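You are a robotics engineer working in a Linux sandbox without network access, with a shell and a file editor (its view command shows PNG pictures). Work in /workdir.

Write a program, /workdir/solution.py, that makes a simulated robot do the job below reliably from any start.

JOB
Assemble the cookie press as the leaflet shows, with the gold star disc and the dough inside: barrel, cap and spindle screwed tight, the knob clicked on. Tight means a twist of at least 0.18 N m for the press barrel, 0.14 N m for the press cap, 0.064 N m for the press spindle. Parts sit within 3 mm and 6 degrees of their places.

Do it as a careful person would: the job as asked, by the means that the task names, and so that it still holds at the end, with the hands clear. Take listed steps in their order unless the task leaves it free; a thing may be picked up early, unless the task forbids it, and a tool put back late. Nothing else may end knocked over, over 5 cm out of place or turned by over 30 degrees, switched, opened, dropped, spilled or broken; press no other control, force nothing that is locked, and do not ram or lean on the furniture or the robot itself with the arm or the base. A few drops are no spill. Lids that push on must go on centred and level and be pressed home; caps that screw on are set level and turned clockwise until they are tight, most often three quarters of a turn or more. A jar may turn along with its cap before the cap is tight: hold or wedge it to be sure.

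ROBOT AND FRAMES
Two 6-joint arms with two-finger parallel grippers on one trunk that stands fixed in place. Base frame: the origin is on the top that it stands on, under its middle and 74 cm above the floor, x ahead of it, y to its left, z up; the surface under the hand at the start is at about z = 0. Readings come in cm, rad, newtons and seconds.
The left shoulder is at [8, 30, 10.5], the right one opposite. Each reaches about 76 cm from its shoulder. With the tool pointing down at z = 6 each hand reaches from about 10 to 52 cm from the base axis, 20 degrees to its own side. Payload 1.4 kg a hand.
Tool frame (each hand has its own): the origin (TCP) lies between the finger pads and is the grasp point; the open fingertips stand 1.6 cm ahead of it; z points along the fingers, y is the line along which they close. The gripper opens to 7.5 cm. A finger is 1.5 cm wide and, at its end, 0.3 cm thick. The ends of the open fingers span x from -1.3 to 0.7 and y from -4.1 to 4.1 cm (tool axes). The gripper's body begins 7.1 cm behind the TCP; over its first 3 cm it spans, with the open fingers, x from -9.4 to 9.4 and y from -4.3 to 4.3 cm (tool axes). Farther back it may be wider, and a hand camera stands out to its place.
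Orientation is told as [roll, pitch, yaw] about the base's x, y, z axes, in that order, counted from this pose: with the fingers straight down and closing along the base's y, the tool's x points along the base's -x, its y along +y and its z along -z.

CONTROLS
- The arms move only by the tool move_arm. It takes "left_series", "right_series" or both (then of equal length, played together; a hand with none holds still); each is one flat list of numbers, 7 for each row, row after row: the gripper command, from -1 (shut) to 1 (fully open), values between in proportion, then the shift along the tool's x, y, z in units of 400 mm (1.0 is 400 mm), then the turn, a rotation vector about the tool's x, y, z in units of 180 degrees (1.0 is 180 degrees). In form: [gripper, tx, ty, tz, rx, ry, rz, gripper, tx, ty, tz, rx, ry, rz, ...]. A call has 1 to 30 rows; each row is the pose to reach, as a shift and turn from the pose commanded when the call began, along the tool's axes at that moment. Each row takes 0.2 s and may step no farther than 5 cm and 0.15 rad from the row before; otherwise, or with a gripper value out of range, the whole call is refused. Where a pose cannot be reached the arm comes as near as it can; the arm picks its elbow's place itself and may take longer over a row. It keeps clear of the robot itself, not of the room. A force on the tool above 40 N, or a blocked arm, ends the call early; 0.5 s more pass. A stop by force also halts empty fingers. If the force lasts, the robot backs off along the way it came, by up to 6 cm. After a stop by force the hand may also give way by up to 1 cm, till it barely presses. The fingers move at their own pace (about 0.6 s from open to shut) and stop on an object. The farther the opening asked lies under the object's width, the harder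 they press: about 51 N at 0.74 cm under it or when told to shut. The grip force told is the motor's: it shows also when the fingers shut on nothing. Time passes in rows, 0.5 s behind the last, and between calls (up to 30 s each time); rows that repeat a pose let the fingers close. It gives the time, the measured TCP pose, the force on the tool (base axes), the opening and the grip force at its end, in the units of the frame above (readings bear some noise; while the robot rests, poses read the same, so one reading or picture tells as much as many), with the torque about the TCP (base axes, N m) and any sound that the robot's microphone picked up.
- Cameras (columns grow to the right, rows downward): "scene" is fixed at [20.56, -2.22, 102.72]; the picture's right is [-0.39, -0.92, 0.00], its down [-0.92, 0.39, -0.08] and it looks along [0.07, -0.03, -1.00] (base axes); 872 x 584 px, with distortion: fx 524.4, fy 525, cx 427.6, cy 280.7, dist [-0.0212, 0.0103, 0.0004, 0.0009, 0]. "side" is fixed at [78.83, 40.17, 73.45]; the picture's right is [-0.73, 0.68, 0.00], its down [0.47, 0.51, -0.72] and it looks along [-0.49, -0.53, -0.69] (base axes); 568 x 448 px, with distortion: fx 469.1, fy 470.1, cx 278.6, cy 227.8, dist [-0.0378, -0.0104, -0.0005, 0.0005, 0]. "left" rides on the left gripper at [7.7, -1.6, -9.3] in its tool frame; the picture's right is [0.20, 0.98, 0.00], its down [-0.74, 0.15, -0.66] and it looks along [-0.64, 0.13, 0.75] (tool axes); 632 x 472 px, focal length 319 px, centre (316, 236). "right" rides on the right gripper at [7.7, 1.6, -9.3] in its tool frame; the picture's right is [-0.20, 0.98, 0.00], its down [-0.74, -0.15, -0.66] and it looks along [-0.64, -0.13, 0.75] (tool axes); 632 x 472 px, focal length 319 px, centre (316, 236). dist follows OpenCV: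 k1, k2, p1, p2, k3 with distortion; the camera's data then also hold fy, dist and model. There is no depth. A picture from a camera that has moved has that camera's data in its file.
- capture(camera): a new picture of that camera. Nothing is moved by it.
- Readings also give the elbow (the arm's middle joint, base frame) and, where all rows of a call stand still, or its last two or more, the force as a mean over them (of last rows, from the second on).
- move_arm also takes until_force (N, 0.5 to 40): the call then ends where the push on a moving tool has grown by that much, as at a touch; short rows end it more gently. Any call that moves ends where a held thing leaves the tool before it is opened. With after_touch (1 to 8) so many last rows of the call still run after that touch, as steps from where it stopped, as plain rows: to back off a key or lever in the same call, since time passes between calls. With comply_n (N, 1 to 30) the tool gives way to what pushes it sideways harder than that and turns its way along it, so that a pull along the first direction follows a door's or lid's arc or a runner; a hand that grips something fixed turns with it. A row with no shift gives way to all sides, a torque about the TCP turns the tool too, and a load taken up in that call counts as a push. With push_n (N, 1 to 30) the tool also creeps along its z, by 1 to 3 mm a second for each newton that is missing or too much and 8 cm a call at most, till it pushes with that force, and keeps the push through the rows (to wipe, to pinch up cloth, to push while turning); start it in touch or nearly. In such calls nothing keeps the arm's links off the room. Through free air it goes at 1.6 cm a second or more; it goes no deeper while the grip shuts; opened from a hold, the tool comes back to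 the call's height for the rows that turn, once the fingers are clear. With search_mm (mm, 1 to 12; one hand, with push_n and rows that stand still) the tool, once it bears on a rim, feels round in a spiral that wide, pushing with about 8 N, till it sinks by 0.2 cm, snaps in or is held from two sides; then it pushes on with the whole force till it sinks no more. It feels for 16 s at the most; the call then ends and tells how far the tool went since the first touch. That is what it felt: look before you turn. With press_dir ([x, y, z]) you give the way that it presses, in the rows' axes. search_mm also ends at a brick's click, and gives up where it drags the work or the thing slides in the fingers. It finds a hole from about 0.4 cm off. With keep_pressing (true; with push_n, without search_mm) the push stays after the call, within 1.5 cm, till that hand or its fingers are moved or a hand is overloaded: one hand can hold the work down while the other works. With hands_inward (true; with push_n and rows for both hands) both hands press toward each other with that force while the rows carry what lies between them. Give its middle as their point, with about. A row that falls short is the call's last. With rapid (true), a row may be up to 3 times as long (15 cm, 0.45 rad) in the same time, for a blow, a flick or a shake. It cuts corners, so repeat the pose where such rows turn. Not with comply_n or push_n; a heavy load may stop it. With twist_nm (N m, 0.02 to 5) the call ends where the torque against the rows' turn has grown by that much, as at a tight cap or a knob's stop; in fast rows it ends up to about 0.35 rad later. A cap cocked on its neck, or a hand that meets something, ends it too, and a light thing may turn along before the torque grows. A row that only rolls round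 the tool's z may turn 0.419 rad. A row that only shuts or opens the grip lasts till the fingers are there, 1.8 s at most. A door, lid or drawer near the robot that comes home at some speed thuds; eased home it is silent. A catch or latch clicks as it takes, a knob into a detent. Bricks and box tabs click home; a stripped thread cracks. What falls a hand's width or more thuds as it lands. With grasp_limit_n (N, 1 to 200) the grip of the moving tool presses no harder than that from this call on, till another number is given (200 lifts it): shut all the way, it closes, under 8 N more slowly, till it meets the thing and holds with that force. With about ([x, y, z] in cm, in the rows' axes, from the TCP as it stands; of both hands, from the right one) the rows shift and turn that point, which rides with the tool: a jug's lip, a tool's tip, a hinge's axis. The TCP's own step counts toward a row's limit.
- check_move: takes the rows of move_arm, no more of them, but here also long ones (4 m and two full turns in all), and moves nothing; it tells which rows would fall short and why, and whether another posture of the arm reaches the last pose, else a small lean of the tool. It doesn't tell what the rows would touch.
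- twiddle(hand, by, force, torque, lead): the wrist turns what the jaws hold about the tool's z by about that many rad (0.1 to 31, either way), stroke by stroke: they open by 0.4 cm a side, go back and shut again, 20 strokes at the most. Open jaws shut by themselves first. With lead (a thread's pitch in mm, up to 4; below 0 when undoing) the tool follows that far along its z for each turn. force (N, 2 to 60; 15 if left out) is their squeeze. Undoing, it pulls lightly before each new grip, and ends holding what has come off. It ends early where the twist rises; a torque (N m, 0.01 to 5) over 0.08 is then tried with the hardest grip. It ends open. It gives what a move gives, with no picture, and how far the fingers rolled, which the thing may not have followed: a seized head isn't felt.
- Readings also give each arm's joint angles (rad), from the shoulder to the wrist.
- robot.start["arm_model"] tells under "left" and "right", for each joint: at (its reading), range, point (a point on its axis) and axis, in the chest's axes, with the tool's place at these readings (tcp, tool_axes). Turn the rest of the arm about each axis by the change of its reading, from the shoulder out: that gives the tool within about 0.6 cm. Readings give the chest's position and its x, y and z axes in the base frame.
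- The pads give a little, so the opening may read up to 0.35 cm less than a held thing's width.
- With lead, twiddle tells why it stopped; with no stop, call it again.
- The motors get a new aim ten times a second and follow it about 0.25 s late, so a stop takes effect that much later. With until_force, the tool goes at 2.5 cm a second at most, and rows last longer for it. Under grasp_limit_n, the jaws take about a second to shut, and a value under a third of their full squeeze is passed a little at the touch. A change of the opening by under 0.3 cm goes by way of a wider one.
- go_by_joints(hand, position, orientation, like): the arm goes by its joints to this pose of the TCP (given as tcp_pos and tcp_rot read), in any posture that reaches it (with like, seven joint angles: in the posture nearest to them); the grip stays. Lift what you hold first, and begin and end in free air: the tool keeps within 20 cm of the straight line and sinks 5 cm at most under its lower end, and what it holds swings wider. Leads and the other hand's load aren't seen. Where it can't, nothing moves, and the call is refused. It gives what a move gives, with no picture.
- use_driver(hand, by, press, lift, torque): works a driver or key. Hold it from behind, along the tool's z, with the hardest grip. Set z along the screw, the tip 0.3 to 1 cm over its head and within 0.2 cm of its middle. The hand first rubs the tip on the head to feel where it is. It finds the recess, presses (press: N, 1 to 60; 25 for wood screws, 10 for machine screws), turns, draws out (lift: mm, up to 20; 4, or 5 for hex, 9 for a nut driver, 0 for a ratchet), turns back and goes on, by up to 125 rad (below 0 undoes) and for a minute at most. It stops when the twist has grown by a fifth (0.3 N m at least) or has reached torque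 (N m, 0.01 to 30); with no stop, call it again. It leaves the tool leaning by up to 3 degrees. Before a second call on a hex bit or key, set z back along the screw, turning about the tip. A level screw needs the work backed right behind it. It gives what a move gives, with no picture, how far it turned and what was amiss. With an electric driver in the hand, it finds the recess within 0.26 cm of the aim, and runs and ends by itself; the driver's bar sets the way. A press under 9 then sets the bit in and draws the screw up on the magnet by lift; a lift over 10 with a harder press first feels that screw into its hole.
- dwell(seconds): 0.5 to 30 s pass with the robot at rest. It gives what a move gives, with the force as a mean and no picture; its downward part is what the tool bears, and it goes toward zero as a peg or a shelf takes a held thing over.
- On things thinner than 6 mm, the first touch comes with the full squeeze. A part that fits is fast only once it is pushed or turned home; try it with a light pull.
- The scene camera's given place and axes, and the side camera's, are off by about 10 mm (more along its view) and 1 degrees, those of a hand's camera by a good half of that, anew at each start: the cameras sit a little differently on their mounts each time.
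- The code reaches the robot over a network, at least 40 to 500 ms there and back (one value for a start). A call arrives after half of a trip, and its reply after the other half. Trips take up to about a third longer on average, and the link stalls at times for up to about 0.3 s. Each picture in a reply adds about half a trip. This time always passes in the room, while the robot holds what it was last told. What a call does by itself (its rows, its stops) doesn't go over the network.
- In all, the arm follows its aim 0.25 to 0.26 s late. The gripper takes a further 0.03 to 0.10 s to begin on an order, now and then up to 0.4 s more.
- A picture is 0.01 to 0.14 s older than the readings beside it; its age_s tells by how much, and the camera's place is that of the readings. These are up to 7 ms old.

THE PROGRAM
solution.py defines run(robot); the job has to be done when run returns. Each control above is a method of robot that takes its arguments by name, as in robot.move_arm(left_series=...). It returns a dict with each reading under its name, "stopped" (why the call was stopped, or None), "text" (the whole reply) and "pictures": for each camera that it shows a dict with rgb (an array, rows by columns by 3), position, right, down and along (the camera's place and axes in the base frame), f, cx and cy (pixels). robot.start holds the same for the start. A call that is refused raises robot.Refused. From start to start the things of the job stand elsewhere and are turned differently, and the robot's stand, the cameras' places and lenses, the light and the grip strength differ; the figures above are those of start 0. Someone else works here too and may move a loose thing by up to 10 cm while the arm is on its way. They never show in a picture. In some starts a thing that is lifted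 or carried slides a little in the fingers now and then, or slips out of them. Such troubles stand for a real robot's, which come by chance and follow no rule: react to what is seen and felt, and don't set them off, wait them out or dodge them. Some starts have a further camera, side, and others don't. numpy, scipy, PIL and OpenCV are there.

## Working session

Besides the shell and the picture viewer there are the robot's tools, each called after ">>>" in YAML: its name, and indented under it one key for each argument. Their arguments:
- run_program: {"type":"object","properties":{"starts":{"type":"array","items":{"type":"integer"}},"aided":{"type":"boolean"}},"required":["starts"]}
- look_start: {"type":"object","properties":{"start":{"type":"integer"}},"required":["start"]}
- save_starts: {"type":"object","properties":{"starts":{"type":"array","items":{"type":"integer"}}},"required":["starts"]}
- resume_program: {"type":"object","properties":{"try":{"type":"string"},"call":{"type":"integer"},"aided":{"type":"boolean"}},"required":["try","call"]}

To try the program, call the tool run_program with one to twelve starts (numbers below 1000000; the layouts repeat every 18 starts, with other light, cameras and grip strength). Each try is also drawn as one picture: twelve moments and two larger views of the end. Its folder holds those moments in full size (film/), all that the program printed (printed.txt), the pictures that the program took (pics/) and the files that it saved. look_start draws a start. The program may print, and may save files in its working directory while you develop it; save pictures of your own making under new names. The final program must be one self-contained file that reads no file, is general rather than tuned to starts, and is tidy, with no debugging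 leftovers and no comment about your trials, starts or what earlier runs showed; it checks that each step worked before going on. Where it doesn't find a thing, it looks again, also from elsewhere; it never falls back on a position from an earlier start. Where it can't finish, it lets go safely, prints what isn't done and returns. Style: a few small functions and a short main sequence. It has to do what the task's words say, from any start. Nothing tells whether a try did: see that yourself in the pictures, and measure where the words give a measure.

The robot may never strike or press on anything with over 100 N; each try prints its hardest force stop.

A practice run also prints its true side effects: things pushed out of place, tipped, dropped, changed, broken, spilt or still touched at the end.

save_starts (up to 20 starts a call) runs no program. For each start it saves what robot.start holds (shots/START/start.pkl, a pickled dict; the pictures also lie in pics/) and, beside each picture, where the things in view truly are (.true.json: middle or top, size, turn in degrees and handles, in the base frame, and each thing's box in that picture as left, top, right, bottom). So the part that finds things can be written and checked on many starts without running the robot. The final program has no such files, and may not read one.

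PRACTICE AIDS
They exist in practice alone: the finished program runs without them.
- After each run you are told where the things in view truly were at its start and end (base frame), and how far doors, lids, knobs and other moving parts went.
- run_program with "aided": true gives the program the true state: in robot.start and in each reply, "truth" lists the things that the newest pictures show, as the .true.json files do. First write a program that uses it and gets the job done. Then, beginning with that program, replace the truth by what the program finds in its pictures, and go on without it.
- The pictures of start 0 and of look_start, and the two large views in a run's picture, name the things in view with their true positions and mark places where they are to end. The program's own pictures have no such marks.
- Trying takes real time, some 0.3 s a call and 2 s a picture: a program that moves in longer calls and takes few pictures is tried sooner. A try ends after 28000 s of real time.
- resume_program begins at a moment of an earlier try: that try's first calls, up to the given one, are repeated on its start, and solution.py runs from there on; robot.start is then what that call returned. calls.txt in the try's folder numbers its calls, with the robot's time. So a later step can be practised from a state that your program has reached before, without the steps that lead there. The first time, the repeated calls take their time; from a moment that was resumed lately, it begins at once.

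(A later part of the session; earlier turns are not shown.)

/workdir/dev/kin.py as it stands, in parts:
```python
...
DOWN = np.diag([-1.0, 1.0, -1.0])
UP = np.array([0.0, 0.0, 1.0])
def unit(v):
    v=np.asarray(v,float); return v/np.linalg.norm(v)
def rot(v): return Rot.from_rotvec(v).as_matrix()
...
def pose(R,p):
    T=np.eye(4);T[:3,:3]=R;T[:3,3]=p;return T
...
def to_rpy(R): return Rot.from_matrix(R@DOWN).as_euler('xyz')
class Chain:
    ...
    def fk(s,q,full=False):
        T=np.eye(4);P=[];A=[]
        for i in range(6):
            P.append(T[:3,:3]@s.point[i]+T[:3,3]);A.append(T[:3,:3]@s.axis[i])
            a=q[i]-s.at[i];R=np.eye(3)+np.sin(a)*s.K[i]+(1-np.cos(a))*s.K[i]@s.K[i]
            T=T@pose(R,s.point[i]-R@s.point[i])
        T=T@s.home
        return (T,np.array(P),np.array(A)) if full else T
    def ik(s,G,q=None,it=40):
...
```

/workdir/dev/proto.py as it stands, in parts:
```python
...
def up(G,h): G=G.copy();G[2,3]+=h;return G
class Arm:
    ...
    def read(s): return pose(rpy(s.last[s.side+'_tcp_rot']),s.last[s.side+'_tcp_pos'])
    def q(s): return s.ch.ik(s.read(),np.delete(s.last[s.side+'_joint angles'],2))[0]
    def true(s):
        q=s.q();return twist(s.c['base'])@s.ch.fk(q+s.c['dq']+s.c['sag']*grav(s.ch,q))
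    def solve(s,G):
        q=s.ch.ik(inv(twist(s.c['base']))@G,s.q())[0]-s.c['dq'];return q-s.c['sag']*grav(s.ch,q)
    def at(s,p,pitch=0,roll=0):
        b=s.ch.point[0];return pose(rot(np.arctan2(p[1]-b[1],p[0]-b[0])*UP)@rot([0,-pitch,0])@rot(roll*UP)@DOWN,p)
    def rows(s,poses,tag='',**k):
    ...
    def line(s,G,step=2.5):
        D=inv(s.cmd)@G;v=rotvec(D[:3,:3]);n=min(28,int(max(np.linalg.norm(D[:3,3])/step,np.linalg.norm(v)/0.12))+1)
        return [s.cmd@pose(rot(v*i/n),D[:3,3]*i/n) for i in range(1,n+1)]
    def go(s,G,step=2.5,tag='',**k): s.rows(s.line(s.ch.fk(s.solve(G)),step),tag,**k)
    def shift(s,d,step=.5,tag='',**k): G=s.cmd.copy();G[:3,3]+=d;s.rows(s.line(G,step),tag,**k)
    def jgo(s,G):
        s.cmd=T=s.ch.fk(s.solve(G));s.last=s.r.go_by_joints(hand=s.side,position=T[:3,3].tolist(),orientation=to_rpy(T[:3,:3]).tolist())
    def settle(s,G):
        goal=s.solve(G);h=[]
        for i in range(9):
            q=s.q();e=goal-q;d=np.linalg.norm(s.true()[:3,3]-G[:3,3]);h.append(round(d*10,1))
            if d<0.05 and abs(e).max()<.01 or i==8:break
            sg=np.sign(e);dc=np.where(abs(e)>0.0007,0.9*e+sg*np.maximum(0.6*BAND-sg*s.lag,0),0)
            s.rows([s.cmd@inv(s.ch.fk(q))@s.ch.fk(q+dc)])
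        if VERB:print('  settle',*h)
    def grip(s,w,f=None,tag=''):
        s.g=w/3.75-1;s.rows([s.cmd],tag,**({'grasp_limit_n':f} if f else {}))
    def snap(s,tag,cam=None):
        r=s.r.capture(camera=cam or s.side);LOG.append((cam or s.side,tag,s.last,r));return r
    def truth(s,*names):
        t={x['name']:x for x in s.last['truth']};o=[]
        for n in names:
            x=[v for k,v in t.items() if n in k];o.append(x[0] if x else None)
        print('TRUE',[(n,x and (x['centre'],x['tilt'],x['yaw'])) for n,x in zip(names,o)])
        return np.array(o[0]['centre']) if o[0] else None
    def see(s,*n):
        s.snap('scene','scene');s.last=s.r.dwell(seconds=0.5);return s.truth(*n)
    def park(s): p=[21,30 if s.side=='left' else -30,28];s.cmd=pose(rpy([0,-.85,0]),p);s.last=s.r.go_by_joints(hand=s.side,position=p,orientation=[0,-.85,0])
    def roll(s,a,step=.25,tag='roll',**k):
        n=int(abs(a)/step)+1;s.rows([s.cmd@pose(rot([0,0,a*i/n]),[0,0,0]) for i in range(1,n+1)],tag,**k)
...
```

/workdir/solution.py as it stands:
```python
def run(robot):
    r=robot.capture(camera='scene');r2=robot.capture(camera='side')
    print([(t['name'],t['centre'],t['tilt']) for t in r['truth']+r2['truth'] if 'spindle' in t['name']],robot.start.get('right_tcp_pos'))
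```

>>> resume_program:
  try: "010_start17"
  call: 43
  aided: true

```text
start 17: the program ran to its end; ended at 69 s after 2 calls; force stops 0; side effects: press cap is still touched; picture: runs/011_start17/film.png
truly, at the start (base frame, cm): press foot ring middle [38.5, -11.2, 2.9], turned 90.0 degrees; star disc middle [30.5, 13.2, 2.8], turned -90.0 degrees; sealing ring middle [38.5, 11.7, 2.8], turned -90.0 degrees; dough roll middle [20.6, 4.8, 1.8], turned -89.0 degrees; press piston middle [30.2, -13.7, 2.8], turned -78.0 degrees; press barrel middle [47.1, 7.1, 6.7], turned -148.0 degrees; press cap middle [33.4, -37.0, 2.7], turned 68.0 degrees; press spindle middle [22.0, -4.4, 4.3], turned -37.0 degrees; press knob middle [42.6, -19.5, 2.6], turned -93.0 degrees; slit disc middle [30.5, 21.2, 2.8], turned -90.0 degrees; cookie press board middle [43.0, -1.8, 2.1], turned -90.0 degrees; leaflet middle [71.0, -2.8, 13.3], turned -90.0 degrees
truly, at the end (base frame, cm): press foot ring middle [38.5, -11.2, 2.9], turned 90.0 degrees; star disc middle [30.5, 13.2, 2.8], turned -90.0 degrees; sealing ring middle [38.5, 11.7, 2.8], turned -90.0 degrees; dough roll middle [20.6, 4.8, 1.8], turned -89.0 degrees; press piston middle [30.2, -13.7, 2.8], turned -78.0 degrees; press barrel middle [47.1, 7.1, 6.7], turned -148.0 degrees; press cap middle [18.9, -15.9, 1.5], turned 129.0 degrees; press spindle middle [22.0, -4.4, 4.3], turned -37.0 degrees; press knob middle [42.6, -19.5, 2.6], turned -93.0 degrees; slit disc middle [30.5, 21.2, 2.8], turned -90.0 degrees; cookie press board middle [43.0, -1.8, 2.1], turned -90.0 degrees
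[('press spindle', [22.0, -4.4, 4.3], 0), ('press spindle', [22.0, -4.4, 4.3], 0)] [19.38, -15.47, 2.13]
```

>>> resume_program:
  try: "010_start17"
  call: 44
  aided: true

```text
start 17: the program ran to its end; ended at 70 s after 2 calls; force stops 0; side effects: none; picture: runs/012_start17/film.png
truly, at the start (base frame, cm): press foot ring middle [38.5, -11.2, 2.9], turned 90.0 degrees; star disc middle [30.5, 13.2, 2.8], turned -90.0 degrees; sealing ring middle [38.5, 11.7, 2.8], turned -90.0 degrees; dough roll middle [20.6, 4.8, 1.8], turned -89.0 degrees; press piston middle [30.2, -13.7, 2.8], turned -78.0 degrees; press barrel middle [47.1, 7.1, 6.7], turned -148.0 degrees; press cap middle [33.4, -37.0, 2.7], turned 68.0 degrees; press spindle middle [22.0, -4.4, 4.3], turned -37.0 degrees; press knob middle [42.6, -19.5, 2.6], turned -93.0 degrees; slit disc middle [30.5, 21.2, 2.8], turned -90.0 degrees; cookie press board middle [43.0, -1.8, 2.1], turned -90.0 degrees; leaflet middle [71.0, -2.8, 13.3], turned -90.0 degrees
truly, at the end (base frame, cm): press foot ring middle [38.5, -11.2, 2.9], turned 90.0 degrees; star disc middle [30.5, 13.2, 2.8], turned -90.0 degrees; sealing ring middle [38.5, 11.7, 2.8], turned -90.0 degrees; dough roll middle [20.5, 5.9, 1.9], turned -91.0 degrees; press piston middle [30.2, -13.7, 2.8], turned -78.0 degrees; press barrel middle [47.1, 7.1, 6.7], turned -148.0 degrees; press cap middle [19.0, -16.0, 1.5], turned 129.0 degrees; press spindle middle [19.8, -1.0, 1.0], turned -154.0 degrees; press knob middle [42.6, -19.5, 2.6], turned -93.0 degrees; slit disc middle [30.5, 21.2, 2.8], turned -90.0 degrees; cookie press board middle [43.0, -1.8, 2.1], turned -90.0 degrees
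[('press spindle', [19.9, -1.0, 1.0], 83), ('press spindle', [19.8, -1.0, 1.0], 83)] [19.37, -15.47, 2.12]
```

```bash
cd /workdir/dev && cat > e8.py <<'EOF'
def main(robot):
    R=Arm(robot,'right','17')
    R.shift([0,0,.6]);R.roll(.8,.12);R.shift([0,0,-.6]);print(R.true()[:3,0]);R.see('cap','spindle')
    R.grip(7.5);R.see('cap','spindle');R.snap('s','side')
EOF
cat kin.py cal.py proto.py e8.py > ../solution.py
```

```text
(no output)
```

>>> resume_program:
  try: "010_start17"
  call: 43
  aided: true

```text
start 17: the program ran to its end; ended at 78 s after 9 calls; force stops 0; side effects: none; picture: runs/013_start17/film.png
truly, at the start (base frame, cm): press foot ring middle [38.5, -11.2, 2.9], turned 90.0 degrees; star disc middle [30.5, 13.2, 2.8], turned -90.0 degrees; sealing ring middle [38.5, 11.7, 2.8], turned -90.0 degrees; dough roll middle [20.6, 4.8, 1.8], turned -89.0 degrees; press piston middle [30.2, -13.7, 2.8], turned -78.0 degrees; press barrel middle [47.1, 7.1, 6.7], turned -148.0 degrees; press cap middle [33.4, -37.0, 2.7], turned 68.0 degrees; press spindle middle [22.0, -4.4, 4.3], turned -37.0 degrees; press knob middle [42.6, -19.5, 2.6], turned -93.0 degrees; slit disc middle [30.5, 21.2, 2.8], turned -90.0 degrees; cookie press board middle [43.0, -1.8, 2.1], turned -90.0 degrees; leaflet middle [71.0, -2.8, 13.3], turned -90.0 degrees
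truly, at the end (base frame, cm): press foot ring middle [38.5, -11.2, 2.9], turned 90.0 degrees; star disc middle [30.5, 13.2, 2.8], turned -90.0 degrees; sealing ring middle [38.5, 11.7, 2.8], turned -90.0 degrees; dough roll middle [20.6, 4.8, 1.8], turned -89.0 degrees; press piston middle [30.2, -13.7, 2.8], turned -78.0 degrees; press barrel middle [47.1, 7.1, 6.7], turned -148.0 degrees; press cap middle [18.9, -15.8, 1.5], turned 83.0 degrees; press spindle middle [22.0, -4.4, 4.3], turned -37.0 degrees; press knob middle [42.6, -19.5, 2.6], turned -93.0 degrees; slit disc middle [30.5, 21.2, 2.8], turned -90.0 degrees; cookie press board middle [43.0, -1.8, 2.1], turned -90.0 degrees
  roll 71.5 [ 19.18 -15.53   2.47] F [1.9, 2.6, 0.4] T [-0.02, -0.01, 0.03] w 5.77 16.4 {}
[-1.   -0.03  0.  ]
TRUE [('cap', ([18.8, -15.7, 1.8], 1, 83.0)), ('spindle', ([22.0, -4.4, 4.3], 0, -37.0))]
TRUE [('cap', ([18.9, -15.8, 1.5], 0, 83.0)), ('spindle', ([22.0, -4.4, 4.3], 0, -37.0))]
```

```bash
cd /workdir/dev && cat > e9.py <<'EOF'
def main(robot):
    L,R=Arm(robot,'left','12'),Arm(robot,'right','12')
    L.shift([0,2,3],2);L.park();R.shift([0,0,3],2);R.park()
    for w in(7.5,0):
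      R.grip(w)
      for tilt in(.7,.9,1.1,1.3):
        for az in np.radians([0,-20,45,90,120,150,180,-135,-90] if w else [90,135]):
            n=np.array([np.sin(tilt)*np.cos(az),np.sin(tilt)*np.sin(az),np.cos(tilt)])
            R0=DOWN@rot(unit(np.cross(n,UP))*tilt);best=(0.05,None)
            for y in np.arange(0,6.28,.3):
              for p in([14,8,0],[20,0,0],[11,10,0]):
                G=pose(rot(y*UP)@R0,p);h=max(1.6*n[2],12*n[0]-10*n[2],-11*n[0]+7*abs(n[1])-6*n[2],8*abs(n[1])-6*n[2],4.4*-n[0]+6*np.sin(tilt)-10*n[2])+.5
                G[2,3]=h;wp=G[:3,:3]@(12*unit([n[0],n[1],0])+[0,0,-9])+G[:3,3]
                if wp[0]>20 or wp[0]<12:continue
                m=min(R.ch.ik(R.ch.fk(R.solve(T)))[1] if R.ch.ik(T,R.q())[1]>-1 else -9 for T in(G,up(G,6)))
                if m>best[0]:best=(m,G)
            if best[1] is None:print(tilt,round(np.degrees(az)),'none');continue
            G=best[1]
            try:R.jgo(up(G,6))
            except robot.Refused as e:print('refused');continue
            R.go(G);T=up(R.cmd,-7);R.last=robot.move_arm(right_series=[float(x) for i in range(1,29) for x in [R.g,*(R.cmd[:3,:3].T@[0,0,-.25*i]/40),0,0,0]],until_force=6);R.cmd=R.read()
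            T=R.true();print(w,tilt,round(np.degrees(az)),-T[2,:3],round(T[2,3],2),str(R.last['stopped'])[:7],'reach' in R.last['text']);R.go(up(G,6))
EOF
cat kin.py cal.py proto.py e9.py > ../solution.py
```

```text
(no output)
```

>>> run_program:
  starts: [12]
  aided: true

```text
start 12: the program ran to its end; ended at 147 s after 102 calls; force stops 3, the hardest at 40 N; side effects: none; picture: runs/014_start12/film.png
truly, at the start (base frame, cm): press foot ring middle [31.5, -12.6, 2.9], turned -97.0 degrees; star disc middle [30.5, 13.2, 2.8], turned -90.0 degrees; sealing ring middle [38.5, 11.7, 2.8], turned -90.0 degrees; dough roll middle [28.5, 4.0, 5.2], turned -5.0 degrees; press piston middle [37.4, 4.6, 2.8], turned -34.0 degrees; press barrel middle [46.9, 21.9, 6.7], turned 60.0 degrees; press cap middle [44.8, -9.9, 2.7], turned -81.0 degrees; press spindle middle [26.4, -37.0, 1.8], turned 109.0 degrees; press knob middle [21.9, -19.8, 1.4], turned -119.0 degrees; slit disc middle [30.5, 21.2, 2.8], turned -90.0 degrees; cookie press board middle [43.0, -1.8, 2.1], turned -90.0 degrees; leaflet middle [71.2, -4.7, 13.3], turned -93.0 degrees
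truly, at the end (base frame, cm): press foot ring middle [31.5, -12.6, 2.9], turned -97.0 degrees; star disc middle [30.5, 13.2, 2.8], turned -90.0 degrees; sealing ring middle [38.5, 11.7, 2.8], turned -90.0 degrees; dough roll middle [28.5, 4.0, 5.2], turned -5.0 degrees; press piston middle [37.4, 4.6, 2.8], turned -34.0 degrees; press barrel middle [46.9, 21.9, 6.7], turned 60.0 degrees; press cap middle [44.8, -9.9, 2.7], turned -81.0 degrees; press spindle middle [26.4, -37.0, 1.8], turned 109.0 degrees; press knob middle [21.9, -19.8, 1.4], turned -119.0 degrees; slit disc middle [30.5, 21.2, 2.8], turned -90.0 degrees; cookie press board middle [43.0, -1.8, 2.1], turned -90.0 degrees
.76] 3.81 stopped False
0.7 120 none
0.7 150 none
0.7 180 none
0.7 -135 none
7.5 0.7 -90 [-0.02 -0.68  0.74] 3.96 stopped False
7.5 0.9 0 [0.79 0.01 0.61] 1.56 stopped False
7.5 0.9 -20 [ 0.74 -0.26  0.62] 2.52 stopped False
   47.7 [11.11 10.37  3.66] F [1.0, 0.9, 0.8] T [-0.04, 0.04, -0.02] w 7.5 0.2 {'stopped': 'row 3 (right hand): the force on the tool passed its limit at 40 N (the reading', 'stops so far': 'est at 40 N'}
7.5 0.9 45 [0.56 0.57 0.6 ] 3.69 stopped False
   52.6 [19.89  0.39  4.19] F [0.4, -0.2, -0.4] T [-0.02, 0.01, -0.02] w 7.49 0.1 {'stopped': 'row 3 (right hand): the force on the tool passed its limit at 40 N (the reading', 'stops so far': 'est at 40 N'}
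7.5 0.9 90 [0.01 0.8  0.6 ] 4.22 stopped False
0.9 120 none
0.9 150 none
0.9 180 none
0.9 -135 none
7.5 0.9 -90 [ 0.   -0.8   0.61] 4.19 stopped False
7.5 1.1 0 [0.89 0.   0.45] 4.11 stopped False
7.5 1.1 -20 [ 0.84 -0.3   0.46] 3.13 stopped False
7.5 1.1 45 [0.63 0.63 0.45] 3.74 stopped False
   82.8 [14.14  8.14  7.77] F [-1.3, -0.9, 3.8] T [-0.15, 0.06, 0.0] w 7.5 0.0 {'right hand out of reach, ': "2: the arm would meet the robot's body; short by 0.5 cm and 0.0 rad)", 'stops so far': 'est at 40 N'}
7.5 1.1 90 [0.01 0.89 0.45] 7.78 None True
1.1 120 none
1.1 150 none
1.1 180 none
1.1 -135 none
7.5 1.1 -90 [ 0.01 -0.9   0.44] 4.38 stopped False
7.5 1.3 0 [ 0.97 -0.    0.26] 6.99 stopped False
7.5 1.3 -20 [ 0.91 -0.32  0.26] 6.0 stopped False
7.5 1.3 45 [0.67 0.69 0.26] 5.72 stopped False
   115.0 [14.1   8.15  9.27] F [0.2, -0.7, 2.2] T [-0.06, 0.0, -0.01] w 7.5 0.0 {'right hand out of reach, ': "3: the arm would meet the robot's body; short by 2.2 cm and 0.0 rad)", 'stops so far': 'est at 40 N'}
7.5 1.3 90 [0.01 0.97 0.25] 9.3 None True
7.5 1.3 120 [-0.47  0.84  0.26] 8.19 stopped False
1.3 150 none
1.3 180 none
1.3 -135 none
1.3 -90 none
0 0.7 90 [-0.01  0.65  0.76] 1.33 stopped False
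0.7 135 none
0 0.9 90 [0.01 0.79 0.61] 1.18 stopped False
0.9 135 none
   139.8 [14.29  7.94  6.07] F [0.0, 0.1, 0.7] T [-0.04, 0.02, -0.08] w 0.01 39.2 {'right hand out of reach, ': "3: the arm would meet the robot's body; short by 0.9 cm and 0.0 rad)", 'stops so far': 'est at 40 N'}
0 1.1 90 [0.   0.89 0.45] 5.96 None True
1.1 135 none
   144.7 [14.07  8.05  8.04] F [0.5, -0.3, 1.9] T [-0.03, 0.0, 0.01] w 0.01 39.1 {'right hand out of reach, ': "3: the arm would meet the robot's body; short by 1.3 cm and 0.0 rad)", 'stops so far': 'est at 40 N'}
0 1.3 90 [0.01 0.96 0.27] 7.81 None True
1.3 135 none
```

```bash
cd /workdir/dev
cat > e8.py <<'EOF'
def main(robot):
    R=Arm(robot,'right','17')
    R.shift([0,0,.6]);R.roll(.8,.12);R.shift([0,0,-.6])
    R.grip(7.5);R.go(up(R.true(),11));sp=R.see('spindle')
    G=R.at([*sp[:2],6.6]);R.jgo(up(G,5));R.settle(up(G,5));R.snap('sp');R.go(G,.7);R.settle(G);R.grip(0,20,'spindle');R.go(up(G,5));R.snap('held')
    R.go(R.at([19,-16,11.5],0,-1.5));R.snap('over');c=R.see('cap','spindle');s=R.truth('spindle')
    G=R.true();G[:3,3]+=c+[0,0,1.5+4.25+.3]-s;R.go(G);R.settle(G);R.truth('cap','spindle');R.snap('near')
    R.shift([0,0,-2],.1,'in',until_force=5);R.truth('cap','spindle');R.snap('in')
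    R.grip(4);R.truth('cap','spindle');R.snap('free')
    R.grip(0,20)
    for i in range(6):R.roll(.5,push_n=4);R.truth('cap','spindle')
EOF
cat kin.py cal.py proto.py e8.py > ../solution.py
```

```text
(no output)
```

>>> resume_program:
  try: "010_start17"
  call: 43
  aided: true

```text
start 17: the program ran to its end; ended at 121 s after 43 calls; force stops 0; side effects: press spindle is still touched; picture: runs/015_start17/film.png
truly, at the start (base frame, cm): press foot ring middle [38.5, -11.2, 2.9], turned 90.0 degrees; star disc middle [30.5, 13.2, 2.8], turned -90.0 degrees; sealing ring middle [38.5, 11.7, 2.8], turned -90.0 degrees; dough roll middle [20.6, 4.8, 1.8], turned -89.0 degrees; press piston middle [30.2, -13.7, 2.8], turned -78.0 degrees; press barrel middle [47.1, 7.1, 6.7], turned -148.0 degrees; press cap middle [33.4, -37.0, 2.7], turned 68.0 degrees; press spindle middle [22.0, -4.4, 4.3], turned -37.0 degrees; press knob middle [42.6, -19.5, 2.6], turned -93.0 degrees; slit disc middle [30.5, 21.2, 2.8], turned -90.0 degrees; cookie press board middle [43.0, -1.8, 2.1], turned -90.0 degrees; leaflet middle [71.0, -2.8, 13.3], turned -90.0 degrees
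truly, at the end (base frame, cm): press foot ring middle [38.5, -11.2, 2.9], turned 90.0 degrees; star disc middle [30.5, 13.2, 2.8], turned -90.0 degrees; sealing ring middle [38.5, 11.7, 2.8], turned -90.0 degrees; dough roll middle [20.6, 4.8, 1.8], turned -89.0 degrees; press piston middle [30.2, -13.7, 2.8], turned -78.0 degrees; press barrel middle [47.1, 7.1, 6.7], turned -148.0 degrees; press cap middle [19.1, -15.3, 1.5], turned 79.0 degrees; press spindle middle [19.1, -15.4, 7.1], turned -177.0 degrees; press knob middle [42.6, -19.5, 2.6], turned -93.0 degrees; slit disc middle [30.5, 21.2, 2.8], turned -90.0 degrees; cookie press board middle [43.0, -1.8, 2.1], turned -90.0 degrees
0.02, 0.02] w 5.77 16.4 {}
TRUE [('spindle', ([22.0, -4.4, 4.3], 0, -37.0))]
  settle 3.5 4.7 3.8 3.2 3.1 1.5 1.0 1.2 0.6
  settle 4.6 1.1 0.8 0.5
  spindle 96.5 [22.07 -4.39  6.52] F [-0.3, -1.2, -0.4] T [0.0, -0.02, -0.01] w 2.21 16.1 {}
TRUE [('cap', ([18.8, -15.7, 1.5], 0, 83.0)), ('spindle', ([19.4, -15.6, 9.2], 1, -132.0))]
TRUE [('spindle', ([19.4, -15.6, 9.2], 1, -132.0))]
  settle 1.4 0.7 0.5
TRUE [('cap', ([18.8, -15.7, 1.5], 0, 83.0)), ('spindle', ([18.8, -15.9, 7.6], 1, -133.0))]
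  in 110.7 [ 18.73 -15.91   9.33] F [0.5, -0.8, 0.2] T [-0.03, -0.02, 0.05] w 2.23 17.0 {'stopped': 'row 11 (right hand): the force on the tool changed by as much as was asked; the'}
TRUE [('cap', ([18.8, -15.7, 1.5], 1, 83.0)), ('spindle', ([18.8, -15.8, 7.1], 1, -134.0))]
TRUE [('cap', ([18.8, -15.7, 1.5], 0, 83.0)), ('spindle', ([18.8, -15.7, 7.1], 0, -134.0))]
  roll 116.2 [ 18.94 -15.64   9.2 ] F [1.6, 1.6, 4.3] T [-0.14, 0.09, 0.03] w 2.22 16.5 {}
TRUE [('cap', ([18.9, -15.4, 1.5], 0, 82.0)), ('spindle', ([18.9, -15.4, 7.1], 0, -162.0))]
  roll 117.4 [ 18.98 -15.54   9.16] F [2.7, 0.0, 5.4] T [-0.01, 0.0, 0.06] w 2.22 16.1 {'right hand out of reach, ': '2: joint 6 at its end (1 is at the shoulder); short by 0.0 cm and 0.087 rad)'}
TRUE [('cap', ([19.1, -15.3, 1.5], 0, 79.0)), ('spindle', ([19.1, -15.3, 7.1], 0, -177.0))]
  roll 118.4 [ 19.   -15.54   9.16] F [-0.6, 1.6, 4.8] T [-0.09, -0.03, 0.06] w 2.22 16.3 {'right hand out of reach, ': '1: joint 6 at its end (1 is at the shoulder); short by 0.0 cm and 0.157 rad)'}
TRUE [('cap', ([19.1, -15.3, 1.5], 0, 79.0)), ('spindle', ([19.1, -15.3, 7.1], 0, -177.0))]
  roll 119.4 [ 19.04 -15.61   9.15] F [0.2, 2.0, 4.0] T [-0.1, -0.01, 0.03] w 2.22 16.0 {'right hand out of reach, ': '1: joint 6 at its end (1 is at the shoulder); short by 0.0 cm and 0.157 rad)'}
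TRUE [('cap', ([19.1, -15.3, 1.5], 0, 79.0)), ('spindle', ([19.1, -15.3, 7.1], 0, -177.0))]
  roll 120.4 [ 19.07 -15.65   9.16] F [1.1, 2.0, 4.9] T [-0.1, 0.03, 0.04] w 2.22 16.5 {'right hand out of reach, ': '1: joint 6 at its end (1 is at the shoulder); short by 0.0 cm and 0.157 rad)'}
TRUE [('cap', ([19.1, -15.3, 1.5], 0, 79.0)), ('spindle', ([19.1, -15.4, 7.1], 0, -177.0))]
  roll 121.3 [ 19.08 -15.65   9.16] F [-0.3, 2.5, 4.0] T [-0.12, -0.01, -0.02] w 2.22 16.4 {'right hand out of reach, ': '1: joint 6 at its end (1 is at the shoulder); short by 0.0 cm and 0.175 rad)'}
TRUE [('cap', ([19.1, -15.3, 1.5], 0, 79.0)), ('spindle', ([19.1, -15.4, 7.1], 0, -177.0))]
```

```bash
cd /workdir/dev && cat > proto2.py <<'EOF'
KJ=np.array([80,80,80,11,11,10.])
def ff(s,G,F):
    q=s.solve(G);T,P,A=s.ch.fk(q,True)
    return s.ch.fk(q+np.cross(A,T[:3,3]-P)@np.array(F)/100/KJ)
def sync(s):
    T=s.cmd=s.read();s.last=s.r.go_by_joints(hand=s.side,position=T[:3,3].tolist(),orientation=to_rpy(T[:3,:3]).tolist())
def yaws(s,*names):
    t={x['name']:x for x in s.last['truth']};return [(t['press '+n]['centre'],t['press '+n]['tilt'],t['press '+n]['yaw']) for n in names if 'press '+n in t]
def stroke(R,p,r0,r1,F,w,g,names,n=14,**k):
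    G=R.at(p,0,r0);R.go(G);R.grip(0,g)
    R.rows(R.line(ff(R,G,[0,0,-F]),.5));t0=R.last[R.side+'_wrist_torque'][2]
    R.rows([ff(R,R.at(p,0,r),[0,0,-F]) for r in np.linspace(r0,r1,n)[1:]],**k)
    l=R.last;print('stroke F',l[R.side+'_wrist_force'],'T',t0,l[R.side+'_wrist_torque'][2],'lag',1000*(R.ch.ik(R.cmd,R.q())[0]-R.q())[5].round(4),'z',R.true()[2,3].round(2),yaws(R,*names),{k:v for k,v in l.items() if 'sound' in k or 'hear' in k})
    z=R.true()[2,3];R.go(R.true(),.5);R.grip(w);return z
EOF
cat > e10.py <<'EOF'
def main(robot):
    R=Arm(robot,'right','17');R.shift([0,0,.3]);R.grip(4);sync(R);R.see('cap','spindle')
    for i in range(12):
        c=yaws(R,'spindle')[0][0]
        stroke(R,[c[0],c[1],c[2]+2.4],1.6,-1.54,8,4,30,['cap','spindle'],n=26)
EOF
cat kin.py cal.py proto.py proto2.py e10.py > ../solution.py
```

```text
(no output)
```

>>> resume_program:
  try: "015_start17"
  call: 86
  aided: true

```text
start 17: the program crashed; ended at 130 s after 9 calls; force stops 0; side effects: press spindle is still touched; picture: runs/016_start17/film.png
truly, at the start (base frame, cm): press foot ring middle [38.5, -11.2, 2.9], turned 90.0 degrees; star disc middle [30.5, 13.2, 2.8], turned -90.0 degrees; sealing ring middle [38.5, 11.7, 2.8], turned -90.0 degrees; dough roll middle [20.6, 4.8, 1.8], turned -89.0 degrees; press piston middle [30.2, -13.7, 2.8], turned -78.0 degrees; press barrel middle [47.1, 7.1, 6.7], turned -148.0 degrees; press cap middle [33.4, -37.0, 2.7], turned 68.0 degrees; press spindle middle [22.0, -4.4, 4.3], turned -37.0 degrees; press knob middle [42.6, -19.5, 2.6], turned -93.0 degrees; slit disc middle [30.5, 21.2, 2.8], turned -90.0 degrees; cookie press board middle [43.0, -1.8, 2.1], turned -90.0 degrees;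 leaflet middle [71.0, -2.8, 13.3], turned -90.0 degrees
truly, at the end (base frame, cm): press foot ring middle [38.5, -11.2, 2.9], turned 90.0 degrees; star disc middle [30.5, 13.2, 2.8], turned -90.0 degrees; sealing ring middle [38.5, 11.7, 2.8], turned -90.0 degrees; dough roll middle [20.6, 4.8, 1.8], turned -89.0 degrees; press piston middle [30.2, -13.7, 2.8], turned -78.0 degrees; press barrel middle [47.1, 7.1, 6.7], turned -148.0 degrees; press cap middle [19.2, -15.4, 1.5], turned 78.0 degrees; press spindle middle [19.2, -15.4, 7.1], turned -178.0 degrees; press knob middle [42.6, -19.5, 2.6], turned -93.0 degrees; slit disc middle [30.5, 21.2, 2.8], turned -90.0 degrees; cookie press board middle [43.0, -1.8, 2.1], turned -90.0 degrees
TRUE [('cap', ([19.1, -15.4, 1.5], 0, 79.0)), ('spindle', ([19.1, -15.4, 7.1], 0, -178.0))]
   127.2 [ 19.18 -15.73   9.17] F [0.1, 0.7, 0.6] T [0.03, 0.0, 0.01] w 4.0 0.0 {'right hand out of reach, ': '1: joint 6 at its end (1 is at the shoulder); short by 0.1 cm and 0.105 rad)'}
   130.0 [ 19.24 -15.8    9.2 ] F [-1.3, 0.3, 0.4] T [-0.01, -0.01, 0.04] w 2.23 27.4 {'right hand out of reach, ': '1: joint 6 at its end (1 is at the shoulder); short by 0.1 cm and 0.105 rad)'}
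Traceback (most recent call last):
  File "solution.py", line 109, in run
    try: main(robot)
         ~~~~^^^^^^^
  File "solution.py", line 129, in main
    stroke(R,[c[0],c[1],c[2]+2.4],1.6,-1.54,8,4,30,['cap','spindle'],n=26)
    ~~~~~~^^^^^^^^^^^^^^^^^^^^^^^^^^^^^^^^^^^^^^^^^^^^^^^^^^^^^^^^^^^^^^^^
  File "solution.py", line 122, in stroke
    R.rows([ff(R,R.at(p,0,r),[0,0,-F]) for r in np.linspace(r0,r1,n)[1:]],**k)
    ~~~~~~^^^^^^^^^^^^^^^^^^^^^^^^^^^^^^^^^^^^^^^^^^^^^^^^^^^^^^^^^^^^^^^^^^^^
  File "solution.py", line 70, in rows
    s.last=s.r.move_arm(**{s.side+'_series':[float(x) for x in rows]},**k);s.cmd=poses[-1]
           ~~~~~~~~~~~~^^^^^^^^^^^^^^^^^^^^^^^^^^^^^^^^^^^^^^^^^^^^^^^^^^^
Refused: row 1 steps farther than a row can; nothing moved
```

```bash
cd /workdir/dev && sed -i 's/1.6,-1.54,8/1.3,-1.32,8/; s/range(12)/range(14)/' e10.py && cat kin.py cal.py proto.py proto2.py e10.py > ../solution.py
```

```text
(no output)
```

>>> resume_program:
  try: "015_start17"
  call: 86
  aided: true

```text
start 17: the program crashed; ended at 131 s after 9 calls; force stops 0; side effects: press spindle is still touched; picture: runs/017_start17/film.png
truly, at the start (base frame, cm): press foot ring middle [38.5, -11.2, 2.9], turned 90.0 degrees; star disc middle [30.5, 13.2, 2.8], turned -90.0 degrees; sealing ring middle [38.5, 11.7, 2.8], turned -90.0 degrees; dough roll middle [20.6, 4.8, 1.8], turned -89.0 degrees; press piston middle [30.2, -13.7, 2.8], turned -78.0 degrees; press barrel middle [47.1, 7.1, 6.7], turned -148.0 degrees; press cap middle [33.4, -37.0, 2.7], turned 68.0 degrees; press spindle middle [22.0, -4.4, 4.3], turned -37.0 degrees; press knob middle [42.6, -19.5, 2.6], turned -93.0 degrees; slit disc middle [30.5,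 21.2, 2.8], turned -90.0 degrees; cookie press board middle [43.0, -1.8, 2.1], turned -90.0 degrees; leaflet middle [71.0, -2.8, 13.3], turned -90.0 degrees
truly, at the end (base frame, cm): press foot ring middle [38.5, -11.2, 2.9], turned 90.0 degrees; star disc middle [30.5, 13.2, 2.8], turned -90.0 degrees; sealing ring middle [38.5, 11.7, 2.8], turned -90.0 degrees; dough roll middle [20.6, 4.8, 1.8], turned -89.0 degrees; press piston middle [30.2, -13.7, 2.8], turned -78.0 degrees; press barrel middle [47.1, 7.1, 6.7], turned -148.0 degrees; press cap middle [19.2, -15.5, 1.5], turned 78.0 degrees; press spindle middle [19.3, -15.5, 7.1], turned -178.0 degrees; press knob middle [42.6, -19.5, 2.6], turned -93.0 degrees; slit disc middle [30.5, 21.2, 2.8], turned -90.0 degrees; cookie press board middle [43.0, -1.8, 2.1], turned -90.0 degrees
TRUE [('cap', ([19.1, -15.4, 1.5], 0, 79.0)), ('spindle', ([19.1, -15.4, 7.1], 0, -178.0))]
   127.3 [ 19.18 -15.73   9.19] F [0.0, 0.7, -0.6] T [0.03, -0.03, 0.03] w 4.0 0.1 {'right hand out of reach, ': '1: joint 6 at its end (1 is at the shoulder); short by 0.2 cm and 0.105 rad)'}
   130.1 [ 19.24 -15.8    9.19] F [-1.2, 0.2, 0.1] T [0.01, 0.01, 0.07] w 2.22 27.3 {'right hand out of reach, ': '1: joint 6 at its end (1 is at the shoulder); short by 0.1 cm and 0.105 rad)'}
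Traceback (most recent call last):
  File "solution.py", line 109, in run
    try: main(robot)
         ~~~~^^^^^^^
  File "solution.py", line 129, in main
    stroke(R,[c[0],c[1],c[2]+2.4],1.3,-1.32,8,4,30,['cap','spindle'],n=26)
    ~~~~~~^^^^^^^^^^^^^^^^^^^^^^^^^^^^^^^^^^^^^^^^^^^^^^^^^^^^^^^^^^^^^^^^
  File "solution.py", line 122, in stroke
    R.rows([ff(R,R.at(p,0,r),[0,0,-F]) for r in np.linspace(r0,r1,n)[1:]],**k)
    ~~~~~~^^^^^^^^^^^^^^^^^^^^^^^^^^^^^^^^^^^^^^^^^^^^^^^^^^^^^^^^^^^^^^^^^^^^
  File "solution.py", line 70, in rows
    s.last=s.r.move_arm(**{s.side+'_series':[float(x) for x in rows]},**k);s.cmd=poses[-1]
           ~~~~~~~~~~~~^^^^^^^^^^^^^^^^^^^^^^^^^^^^^^^^^^^^^^^^^^^^^^^^^^^
Refused: row 1 steps farther than a row can; nothing moved
```

```bash
mkdir -p /workdir/src && cd /workdir/src && python3 -c "import scipy,numpy,cv2;print(scipy.__version__,numpy.__version__,cv2.__version__)" && cat > 1_geometry.py <<'EOF'
"""Assembles the cookie press with two arms.

Lengths are in cm, angles in rad, forces in N and torques in N m. A pose is a 4 x 4 matrix, and most
helpers also take stacks of poses. A part's own frame has z along its axis and z = 0 at its underside.
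"""
import itertools

import cv2
import numpy as np
from numpy.linalg import inv, norm
from scipy.spatial.transform import Rotation


class Trouble(Exception):
    """A step did not work out."""


# ---------------------------------------------------------------- geometry

X, Y, Z = np.eye(3)
DOWN = np.diag([-1.0, 1.0, -1.0, 1.0])


def pose(shift=(0, 0, 0), turn=(0, 0, 0)):
    shift, turn = np.broadcast_arrays(shift, turn)
    T = np.tile(np.eye(4), shift.shape[:-1] + (1, 1))
    T[..., :3, :3] = Rotation.from_rotvec(turn.reshape(-1, 3) * 1.0).as_matrix().reshape(shift.shape + (3,))
    T[..., :3, 3] = shift
    return T


def unpose(T):
    """Shift and rotation vector of a pose, as six numbers."""
    turn = Rotation.from_matrix(T[..., :3, :3].reshape(-1, 3, 3)).as_rotvec()
    return np.concatenate([T[..., :3, 3], turn.reshape(T.shape[:-2] + (3,))], -1)


def nudge(six):
    return pose(six[..., :3], six[..., 3:])


def along(axis, distance):
    return pose(shift=np.multiply.outer(distance, axis))


def about(axis, angle):
    return pose(turn=np.multiply.outer(angle, axis))


def apply(T, points):
    return points @ np.swapaxes(T[..., :3, :3], -1, -2) + T[..., None, :3, 3]


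def unit(v):
    return v / (norm(v, axis=-1, keepdims=True) + 1e-12)


def grid(*axes):
    """All combinations of the values, one array for each axis."""
    return np.reshape(np.meshgrid(*axes, indexing="ij"), (len(axes), -1))


def aligned(T, axis):
    """T, turned the short way about its origin till its z lies along the axis."""
    turn = unit(np.cross(T[:3, 2], axis) + 1e-9 * T[:3, 0]) * np.arccos(np.clip(T[:3, 2] @ axis, -1, 1))
    return pose(T[:3, 3], turn) @ pose(-T[:3, 3]) @ T


# ---------------------------------------------------------------- the arm's build

AXES = np.array([Z, Y, Y, Y, X, Z])
LINKS = [pose([2, 0, 10.5]), pose([0, 0, 26.4]), pose([25.225, 0, 0]), pose([0, 0, -7.4]), pose(),
         DOWN @ pose([4.4, 0, 16.63])]
LOWEST = np.array([-2.5, -1.536, -1.776, -2.866, -1.536, -2.059])
HIGHEST = np.array([2.5, 2.059, 1.243, 0.205, 1.536, 2.059])


def chain(q):
    """The frames at the ends of the six links, in the frame of the arm's foot. The last is the TCP."""
    steps = (about(axis, q[..., i]) @ link for i, (axis, link) in enumerate(zip(AXES, LINKS)))
    return list(itertools.accumulate(steps, np.matmul))


def levers(q):
    """How the TCP shifts with each joint."""
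    return (chain(q[..., None, :] + 1e-5 * np.eye(6))[-1] - chain(q[..., None, :])[-1])[..., :3, 3] / 1e-5


def joint_angles(T):
    """The inverse of chain. Out of reach, the elbow's angle lies beyond its limit."""
    x, y, z = np.moveaxis((T @ inv(LINKS[5]))[..., :3, 3], -1, 0)
    heading = np.arctan2(y, x)
    M = about(Z, -heading) @ T @ DOWN
    pitch = np.arctan2(M[..., 0, 2], M[..., 2, 2])
    out, up = np.hypot(x, y) - 2 + 7.4 * np.sin(pitch), z - 10.5 + 7.4 * np.cos(pitch)
    bend = np.arccos(np.clip((out ** 2 + up ** 2 - 26.4 ** 2 - 25.225 ** 2) / (2 * 26.4 * 25.225), -1, 1))
    shoulder = np.arctan2(out, up) - np.arctan2(25.225 * np.sin(bend), 26.4 + 25.225 * np.cos(bend))
    elbow = np.where(bend > 0.3, bend - np.pi / 2, -9)
    return np.stack([heading, shoulder, elbow, pitch - shoulder - elbow, -np.arcsin(np.clip(M[..., 1, 2], -1, 1)),
                     np.arctan2(M[..., 1, 0], M[..., 1, 1])], -1)
EOF
cd ../dev && cat > t1.py <<'EOF'
exec(open('../src/1_geometry.py').read())
import pickle
np.set_printoptions(precision=3,suppress=True,linewidth=200)
st,LOG=pickle.load(open('../runs/003_start12/log.pkl','rb'))
for side in('left','right'):
  for l in [l for l in LOG if l[0]==side][:5]:
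    r=l[2];T=pose(r[side+'_tcp_pos'],Rotation.from_euler('xyz',r[side+'_tcp_rot']).as_rotvec())@DOWN
    B=pose([6,30 if side=='left' else -30,0]);q=joint_angles(inv(B)@T)
    print(q,np.delete(r[side+'_joint angles'],2),abs(B@chain(q)[-1]-T).max())
print(st['arm_model']['left']['range'])
EOF
python3 t1.py
```

```text
1.16.1 2.3.5 4.12.0
[-0.57  -0.267 -0.007 -0.125 -0.007 -0.985] [ 0.571 -0.267  1.805  1.204  1.564 -0.984] 7.105427357601002e-15
[-1.194 -0.157  0.067 -0.285  0.445 -0.074] [ 1.194 -0.157  1.88   1.045  2.016 -0.075] 3.552713678800501e-15
[-0.441  0.031 -0.146 -0.205 -0.285 -0.678] [ 0.442  0.03   1.667  1.124  1.286 -0.677] 1.4210854715202004e-14
[-0.478  0.226 -0.579  0.048  0.369  0.924] [0.478 0.225 1.23  1.379 1.939 0.923] 7.105427357601002e-15
[-1.552 -0.185 -0.075  0.015  0.592 -0.431] [ 1.552 -0.185  1.735  1.346  2.162 -0.433] 5.329070518200751e-15
[ 0.759  0.114 -0.152 -0.189 -0.405  0.668] [ 0.759  0.113  1.66   1.141  1.976 -0.668] 7.105427357601002e-15
[ 1.434  0.446 -0.606  0.114 -0.356  0.352] [ 1.435  0.447  1.204  1.445  1.927 -0.353] 1.4210854715202004e-14
[ 0.184  0.203 -0.313 -0.179  0.405 -0.461] [0.183 0.204 1.499 1.152 1.164 0.461] 1.4210854715202004e-14
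[ 0.782 -0.41   0.167  0.158 -0.096 -1.345] [ 0.782 -0.412  1.979  1.487  1.667  1.344] 1.7763568394002505e-14
[ 1.509  0.316 -0.411 -0.196 -0.568  0.751] [ 1.51   0.316  1.401  1.134  2.138 -0.75 ] 1.687538997430238e-14
[[-2.58309, 3.01942], [-1.53589, 2.05949], [0.0, 0.0], [0.03491, 3.05433], [-1.53589, 1.53589], [0.03491, 3.10669], [-2.05949, 2.05949]]
```

```bash
cd /workdir/dev && cat > e11.py <<'EOF'
import pickle
np.set_printoptions(precision=1,suppress=True,linewidth=200)
BAND=np.array([4,11,10,7,8,5])*1e-3
class A:
    def __init__(s,robot,side):
        s.r=robot;s.side=side;s.l=robot.start;s.B=pose([6,30 if side=='left' else -30,0]);s.sync(s.q()+[0,-.1,0,0,0,0])
    def q(s): return joint_angles(inv(s.B)@pose(s.l[s.side+'_tcp_pos'],Rotation.from_euler('xyz',s.l[s.side+'_tcp_rot']).as_rotvec())@DOWN)
    def sync(s,q):
        s.aim=q;T=s.B@chain(q)[-1];s.l=s.r.go_by_joints(hand=s.side,position=T[:3,3].tolist(),orientation=Rotation.from_matrix((T@DOWN)[:3,:3]).as_euler('xyz').tolist())
    def play(s,qs):
        qs=np.array(qs);d=unpose(inv(chain(s.aim)[-1])@chain(qs)[-1])/[40,40,40,np.pi,np.pi,np.pi];s.aim=qs[-1]
        s.l=s.r.move_arm(**{s.side+'_series':np.c_[np.ones(len(d)),d].ravel().tolist()})
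def run(robot):
    a=A(robot,'right');rng=np.random.default_rng(0);O=[]
    for i in range(12):
        p=[rng.uniform(25,35),rng.uniform(-30,-12),13.5]
        g=joint_angles(inv(a.B)@pose(p,[0,-.1,0])@about(Z,rng.uniform(-.6,.9))@DOWN);a.sync(g);o=[a.q()-g]
        amp=[np.repeat(np.linspace(1.7,.3,14)*(-1)**np.arange(14),2),np.linspace(3,.3,28)*(-1)**np.arange(28),np.linspace(3,.5,12)*(-1)**np.arange(12)][i%3]
        amp=np.r_[amp,0][:,None]*BAND;c=g.copy()
        for k in range(3):
            a.play(c+amp);o.append(a.q()-g);c-=o[-1]
        a.l=robot.dwell(seconds=3);o.append(a.q()-g);O.append(o)
        print(i%3,*[x*1000 for x in o],[round(norm(x@levers(g))*10,1).item() for x in o])
EOF
cat ../src/1_geometry.py e11.py > ../solution.py
```

```text
(no output)
```

>>> run_program:
  starts: [12,32,53]
  aided: true

```text
start 12: the program crashed; ended at 26 s after 8 calls; force stops 0; side effects: none; picture: runs/018_start12/film.png
truly, at the start (base frame, cm): press foot ring middle [31.5, -12.6, 2.9], turned -97.0 degrees; star disc middle [30.5, 13.2, 2.8], turned -90.0 degrees; sealing ring middle [38.5, 11.7, 2.8], turned -90.0 degrees; dough roll middle [28.5, 4.0, 5.2], turned -5.0 degrees; press piston middle [37.4, 4.6, 2.8], turned -34.0 degrees; press barrel middle [46.9, 21.9, 6.7], turned 60.0 degrees; press cap middle [44.8, -9.9, 2.7], turned -81.0 degrees; press spindle middle [26.4, -37.0, 1.8], turned 109.0 degrees; press knob middle [21.9, -19.8, 1.4], turned -119.0 degrees; slit disc middle [30.5, 21.2, 2.8], turned -90.0 degrees; cookie press board middle [43.0, -1.8, 2.1], turned -90.0 degrees; leaflet middle [71.2, -4.7, 13.3], turned -93.0 degrees
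truly, at the end (base frame, cm): press foot ring middle [31.5, -12.6, 2.9], turned -97.0 degrees; star disc middle [30.5, 13.2, 2.8], turned -90.0 degrees; sealing ring middle [38.5, 11.7, 2.8], turned -90.0 degrees; dough roll middle [28.5, 4.0, 5.2], turned -5.0 degrees; press piston middle [37.4, 4.6, 2.8], turned -34.0 degrees; press barrel middle [46.9, 21.9, 6.7], turned 60.0 degrees; press cap middle [44.8, -9.9, 2.7], turned -81.0 degrees; press spindle middle [26.4, -37.0, 1.8], turned 109.0 degrees; press knob middle [21.9, -19.8, 1.4], turned -119.0 degrees; slit disc middle [30.5, 21.2, 2.8], turned -90.0 degrees; cookie press board middle [43.0, -1.8, 2.1], turned -90.0 degrees
0 [ -4.6  12.5 -13.6  18.    7.3   3.4] [ 0.1  1.1  2.  -1.8 -1.9  1.7] [ 1.2  0.5 -1.3  3.5  2.6 -1.6] [-1.7  1.   1.3 -1.  -2.1 -0.6] [-2.8  1.1  0.9 -1.9 -0.4  0.5] [1.1, 0.9, 1.0, 1.0, 1.0]
Traceback (most recent call last):
  File "solution.py", line 121, in run
    a.play(c+amp);o.append(a.q()-g);c-=o[-1]
    ~~~~~~^^^^^^^
  File "solution.py", line 112, in play
    s.l=s.r.move_arm(**{s.side+'_series':np.c_[np.ones(len(d)),d].ravel().tolist()})
        ~~~~~~~~~~~~^^^^^^^^^^^^^^^^^^^^^^^^^^^^^^^^^^^^^^^^^^^^^^^^^^^^^^^^^^^^^^^^
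Refused: row 2 steps farther than a row can; nothing moved

start 32: the program crashed; ended at 27 s after 8 calls; force stops 0; side effects: none; picture: runs/018_start32/film.png
truly, at the start (base frame, cm): press foot ring middle [34.3, -6.3, 2.9], turned -158.0 degrees; star disc middle [30.5, 13.2, 2.8], turned -90.0 degrees; sealing ring middle [38.5, 11.7, 2.8], turned -90.0 degrees; dough roll middle [37.0, 2.4, 5.2], turned -167.0 degrees; press piston middle [22.6, -30.9, 1.6], turned 127.0 degrees; press barrel middle [21.2, -1.2, 5.5], turned -59.0 degrees; press cap middle [30.8, -21.3, 2.7], turned -38.0 degrees; press spindle middle [20.7, 6.8, 4.3], turned -152.0 degrees; press knob middle [44.6, -5.0, 2.6], turned -81.0 degrees; slit disc middle [30.5, 21.2, 2.8], turned -90.0 degrees; cookie press board middle [43.0, -1.8, 2.1], turned -90.0 degrees; leaflet middle [71.3, -2.4, 13.3], turned -90.0 degrees
truly, at the end (base frame, cm): press foot ring middle [34.3, -6.3, 2.9], turned -158.0 degrees; star disc middle [30.5, 13.2, 2.8], turned -90.0 degrees; sealing ring middle [38.5, 11.7, 2.8], turned -90.0 degrees; dough roll middle [37.0, 2.4, 5.2], turned -167.0 degrees; press piston middle [22.6, -30.9, 1.6], turned 127.0 degrees; press barrel middle [21.2, -1.2, 5.5], turned -59.0 degrees; press cap middle [30.8, -21.3, 2.7], turned -38.0 degrees; press spindle middle [20.7, 6.8, 4.3], turned -152.0 degrees; press knob middle [44.6, -5.0, 2.6], turned -81.0 degrees; slit disc middle [30.5, 21.2, 2.8], turned -90.0 degrees; cookie press board middle [43.0, -1.8, 2.1], turned -90.0 degrees; leaflet middle [71.3, -2.4, 13.3], turned -90.0 degrees
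0 [ -2.6  18.8 -15.8  16.7   7.    4.3] [ 0.2 -0.1 -0.3  3.2 -0.9 -0.5] [-0.9  1.7 -0.7 -3.9 -1.4  0.8] [ 0.4 -2.3  6.4 -2.4  0.7 -0.7] [ 0.4 -2.3  6.  -2.   0.7 -0.7] [0.5, 0.7, 1.3, 1.4, 1.3]
Traceback (most recent call last):
  File "solution.py", line 121, in run
    a.play(c+amp);o.append(a.q()-g);c-=o[-1]
    ~~~~~~^^^^^^^
  File "solution.py", line 112, in play
    s.l=s.r.move_arm(**{s.side+'_series':np.c_[np.ones(len(d)),d].ravel().tolist()})
        ~~~~~~~~~~~~^^^^^^^^^^^^^^^^^^^^^^^^^^^^^^^^^^^^^^^^^^^^^^^^^^^^^^^^^^^^^^^^
Refused: row 2 steps farther than a row can; nothing moved

start 53: the program crashed; ended at 26 s after 8 calls; force stops 0; side effects: none; picture: runs/018_start53/film.png
truly, at the start (base frame, cm): press foot ring middle [38.5, -11.2, 2.9], turned 90.0 degrees; star disc middle [30.5, 13.2, 2.8], turned -90.0 degrees; sealing ring middle [38.5, 11.7, 2.8], turned -90.0 degrees; dough roll middle [20.6, 4.8, 1.8], turned -89.0 degrees; press piston middle [30.2, -13.7, 2.8], turned -78.0 degrees; press barrel middle [47.1, 7.1, 6.7], turned -148.0 degrees; press cap middle [33.4, -37.0, 2.7], turned 68.0 degrees; press spindle middle [22.0, -4.4, 4.3], turned -37.0 degrees; press knob middle [42.6, -19.5, 2.6], turned -93.0 degrees; slit disc middle [30.5, 21.2, 2.8], turned -90.0 degrees; cookie press board middle [43.0, -1.8, 2.1], turned -90.0 degrees; leaflet middle [71.0, -2.8, 13.3], turned -90.0 degrees
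truly, at the end (base frame, cm): press foot ring middle [38.5, -11.2, 2.9], turned 90.0 degrees; star disc middle [30.5, 13.2, 2.8], turned -90.0 degrees; sealing ring middle [38.5, 11.7, 2.8], turned -90.0 degrees; dough roll middle [20.6, 4.8, 1.8], turned -89.0 degrees; press piston middle [30.2, -13.7, 2.8], turned -78.0 degrees; press barrel middle [47.1, 7.1, 6.7], turned -148.0 degrees; press cap middle [33.4, -37.0, 2.7], turned 68.0 degrees; press spindle middle [22.0, -4.4, 4.3], turned -37.0 degrees; press knob middle [42.6, -19.5, 2.6], turned -93.0 degrees; slit disc middle [30.5, 21.2, 2.8], turned -90.0 degrees; cookie press board middle [43.0, -1.8, 2.1], turned -90.0 degrees; leaflet middle [71.0, -2.8, 13.3], turned -90.0 degrees
0 [-5.8 12.  -7.2  9.4  7.9  4.6] [-3.2  1.1 -0.4  2.6  2.   0.8] [ 2.3  1.3  1.8 -1.1 -1.5 -0.6] [ 0.  -1.6  1.2  0.6 -0.7 -2.3] [ 0.7 -1.9  1.   0.3 -1.3 -2.9] [0.9, 0.7, 0.9, 0.4, 0.4]
Traceback (most recent call last):
  File "solution.py", line 121, in run
    a.play(c+amp);o.append(a.q()-g);c-=o[-1]
    ~~~~~~^^^^^^^
  File "solution.py", line 112, in play
    s.l=s.r.move_arm(**{s.side+'_series':np.c_[np.ones(len(d)),d].ravel().tolist()})
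        ~~~~~~~~~~~~^^^^^^^^^^^^^^^^^^^^^^^^^^^^^^^^^^^^^^^^^^^^^^^^^^^^^^^^^^^^^^^^
Refused: row 2 steps farther than a row can; nothing moved
```

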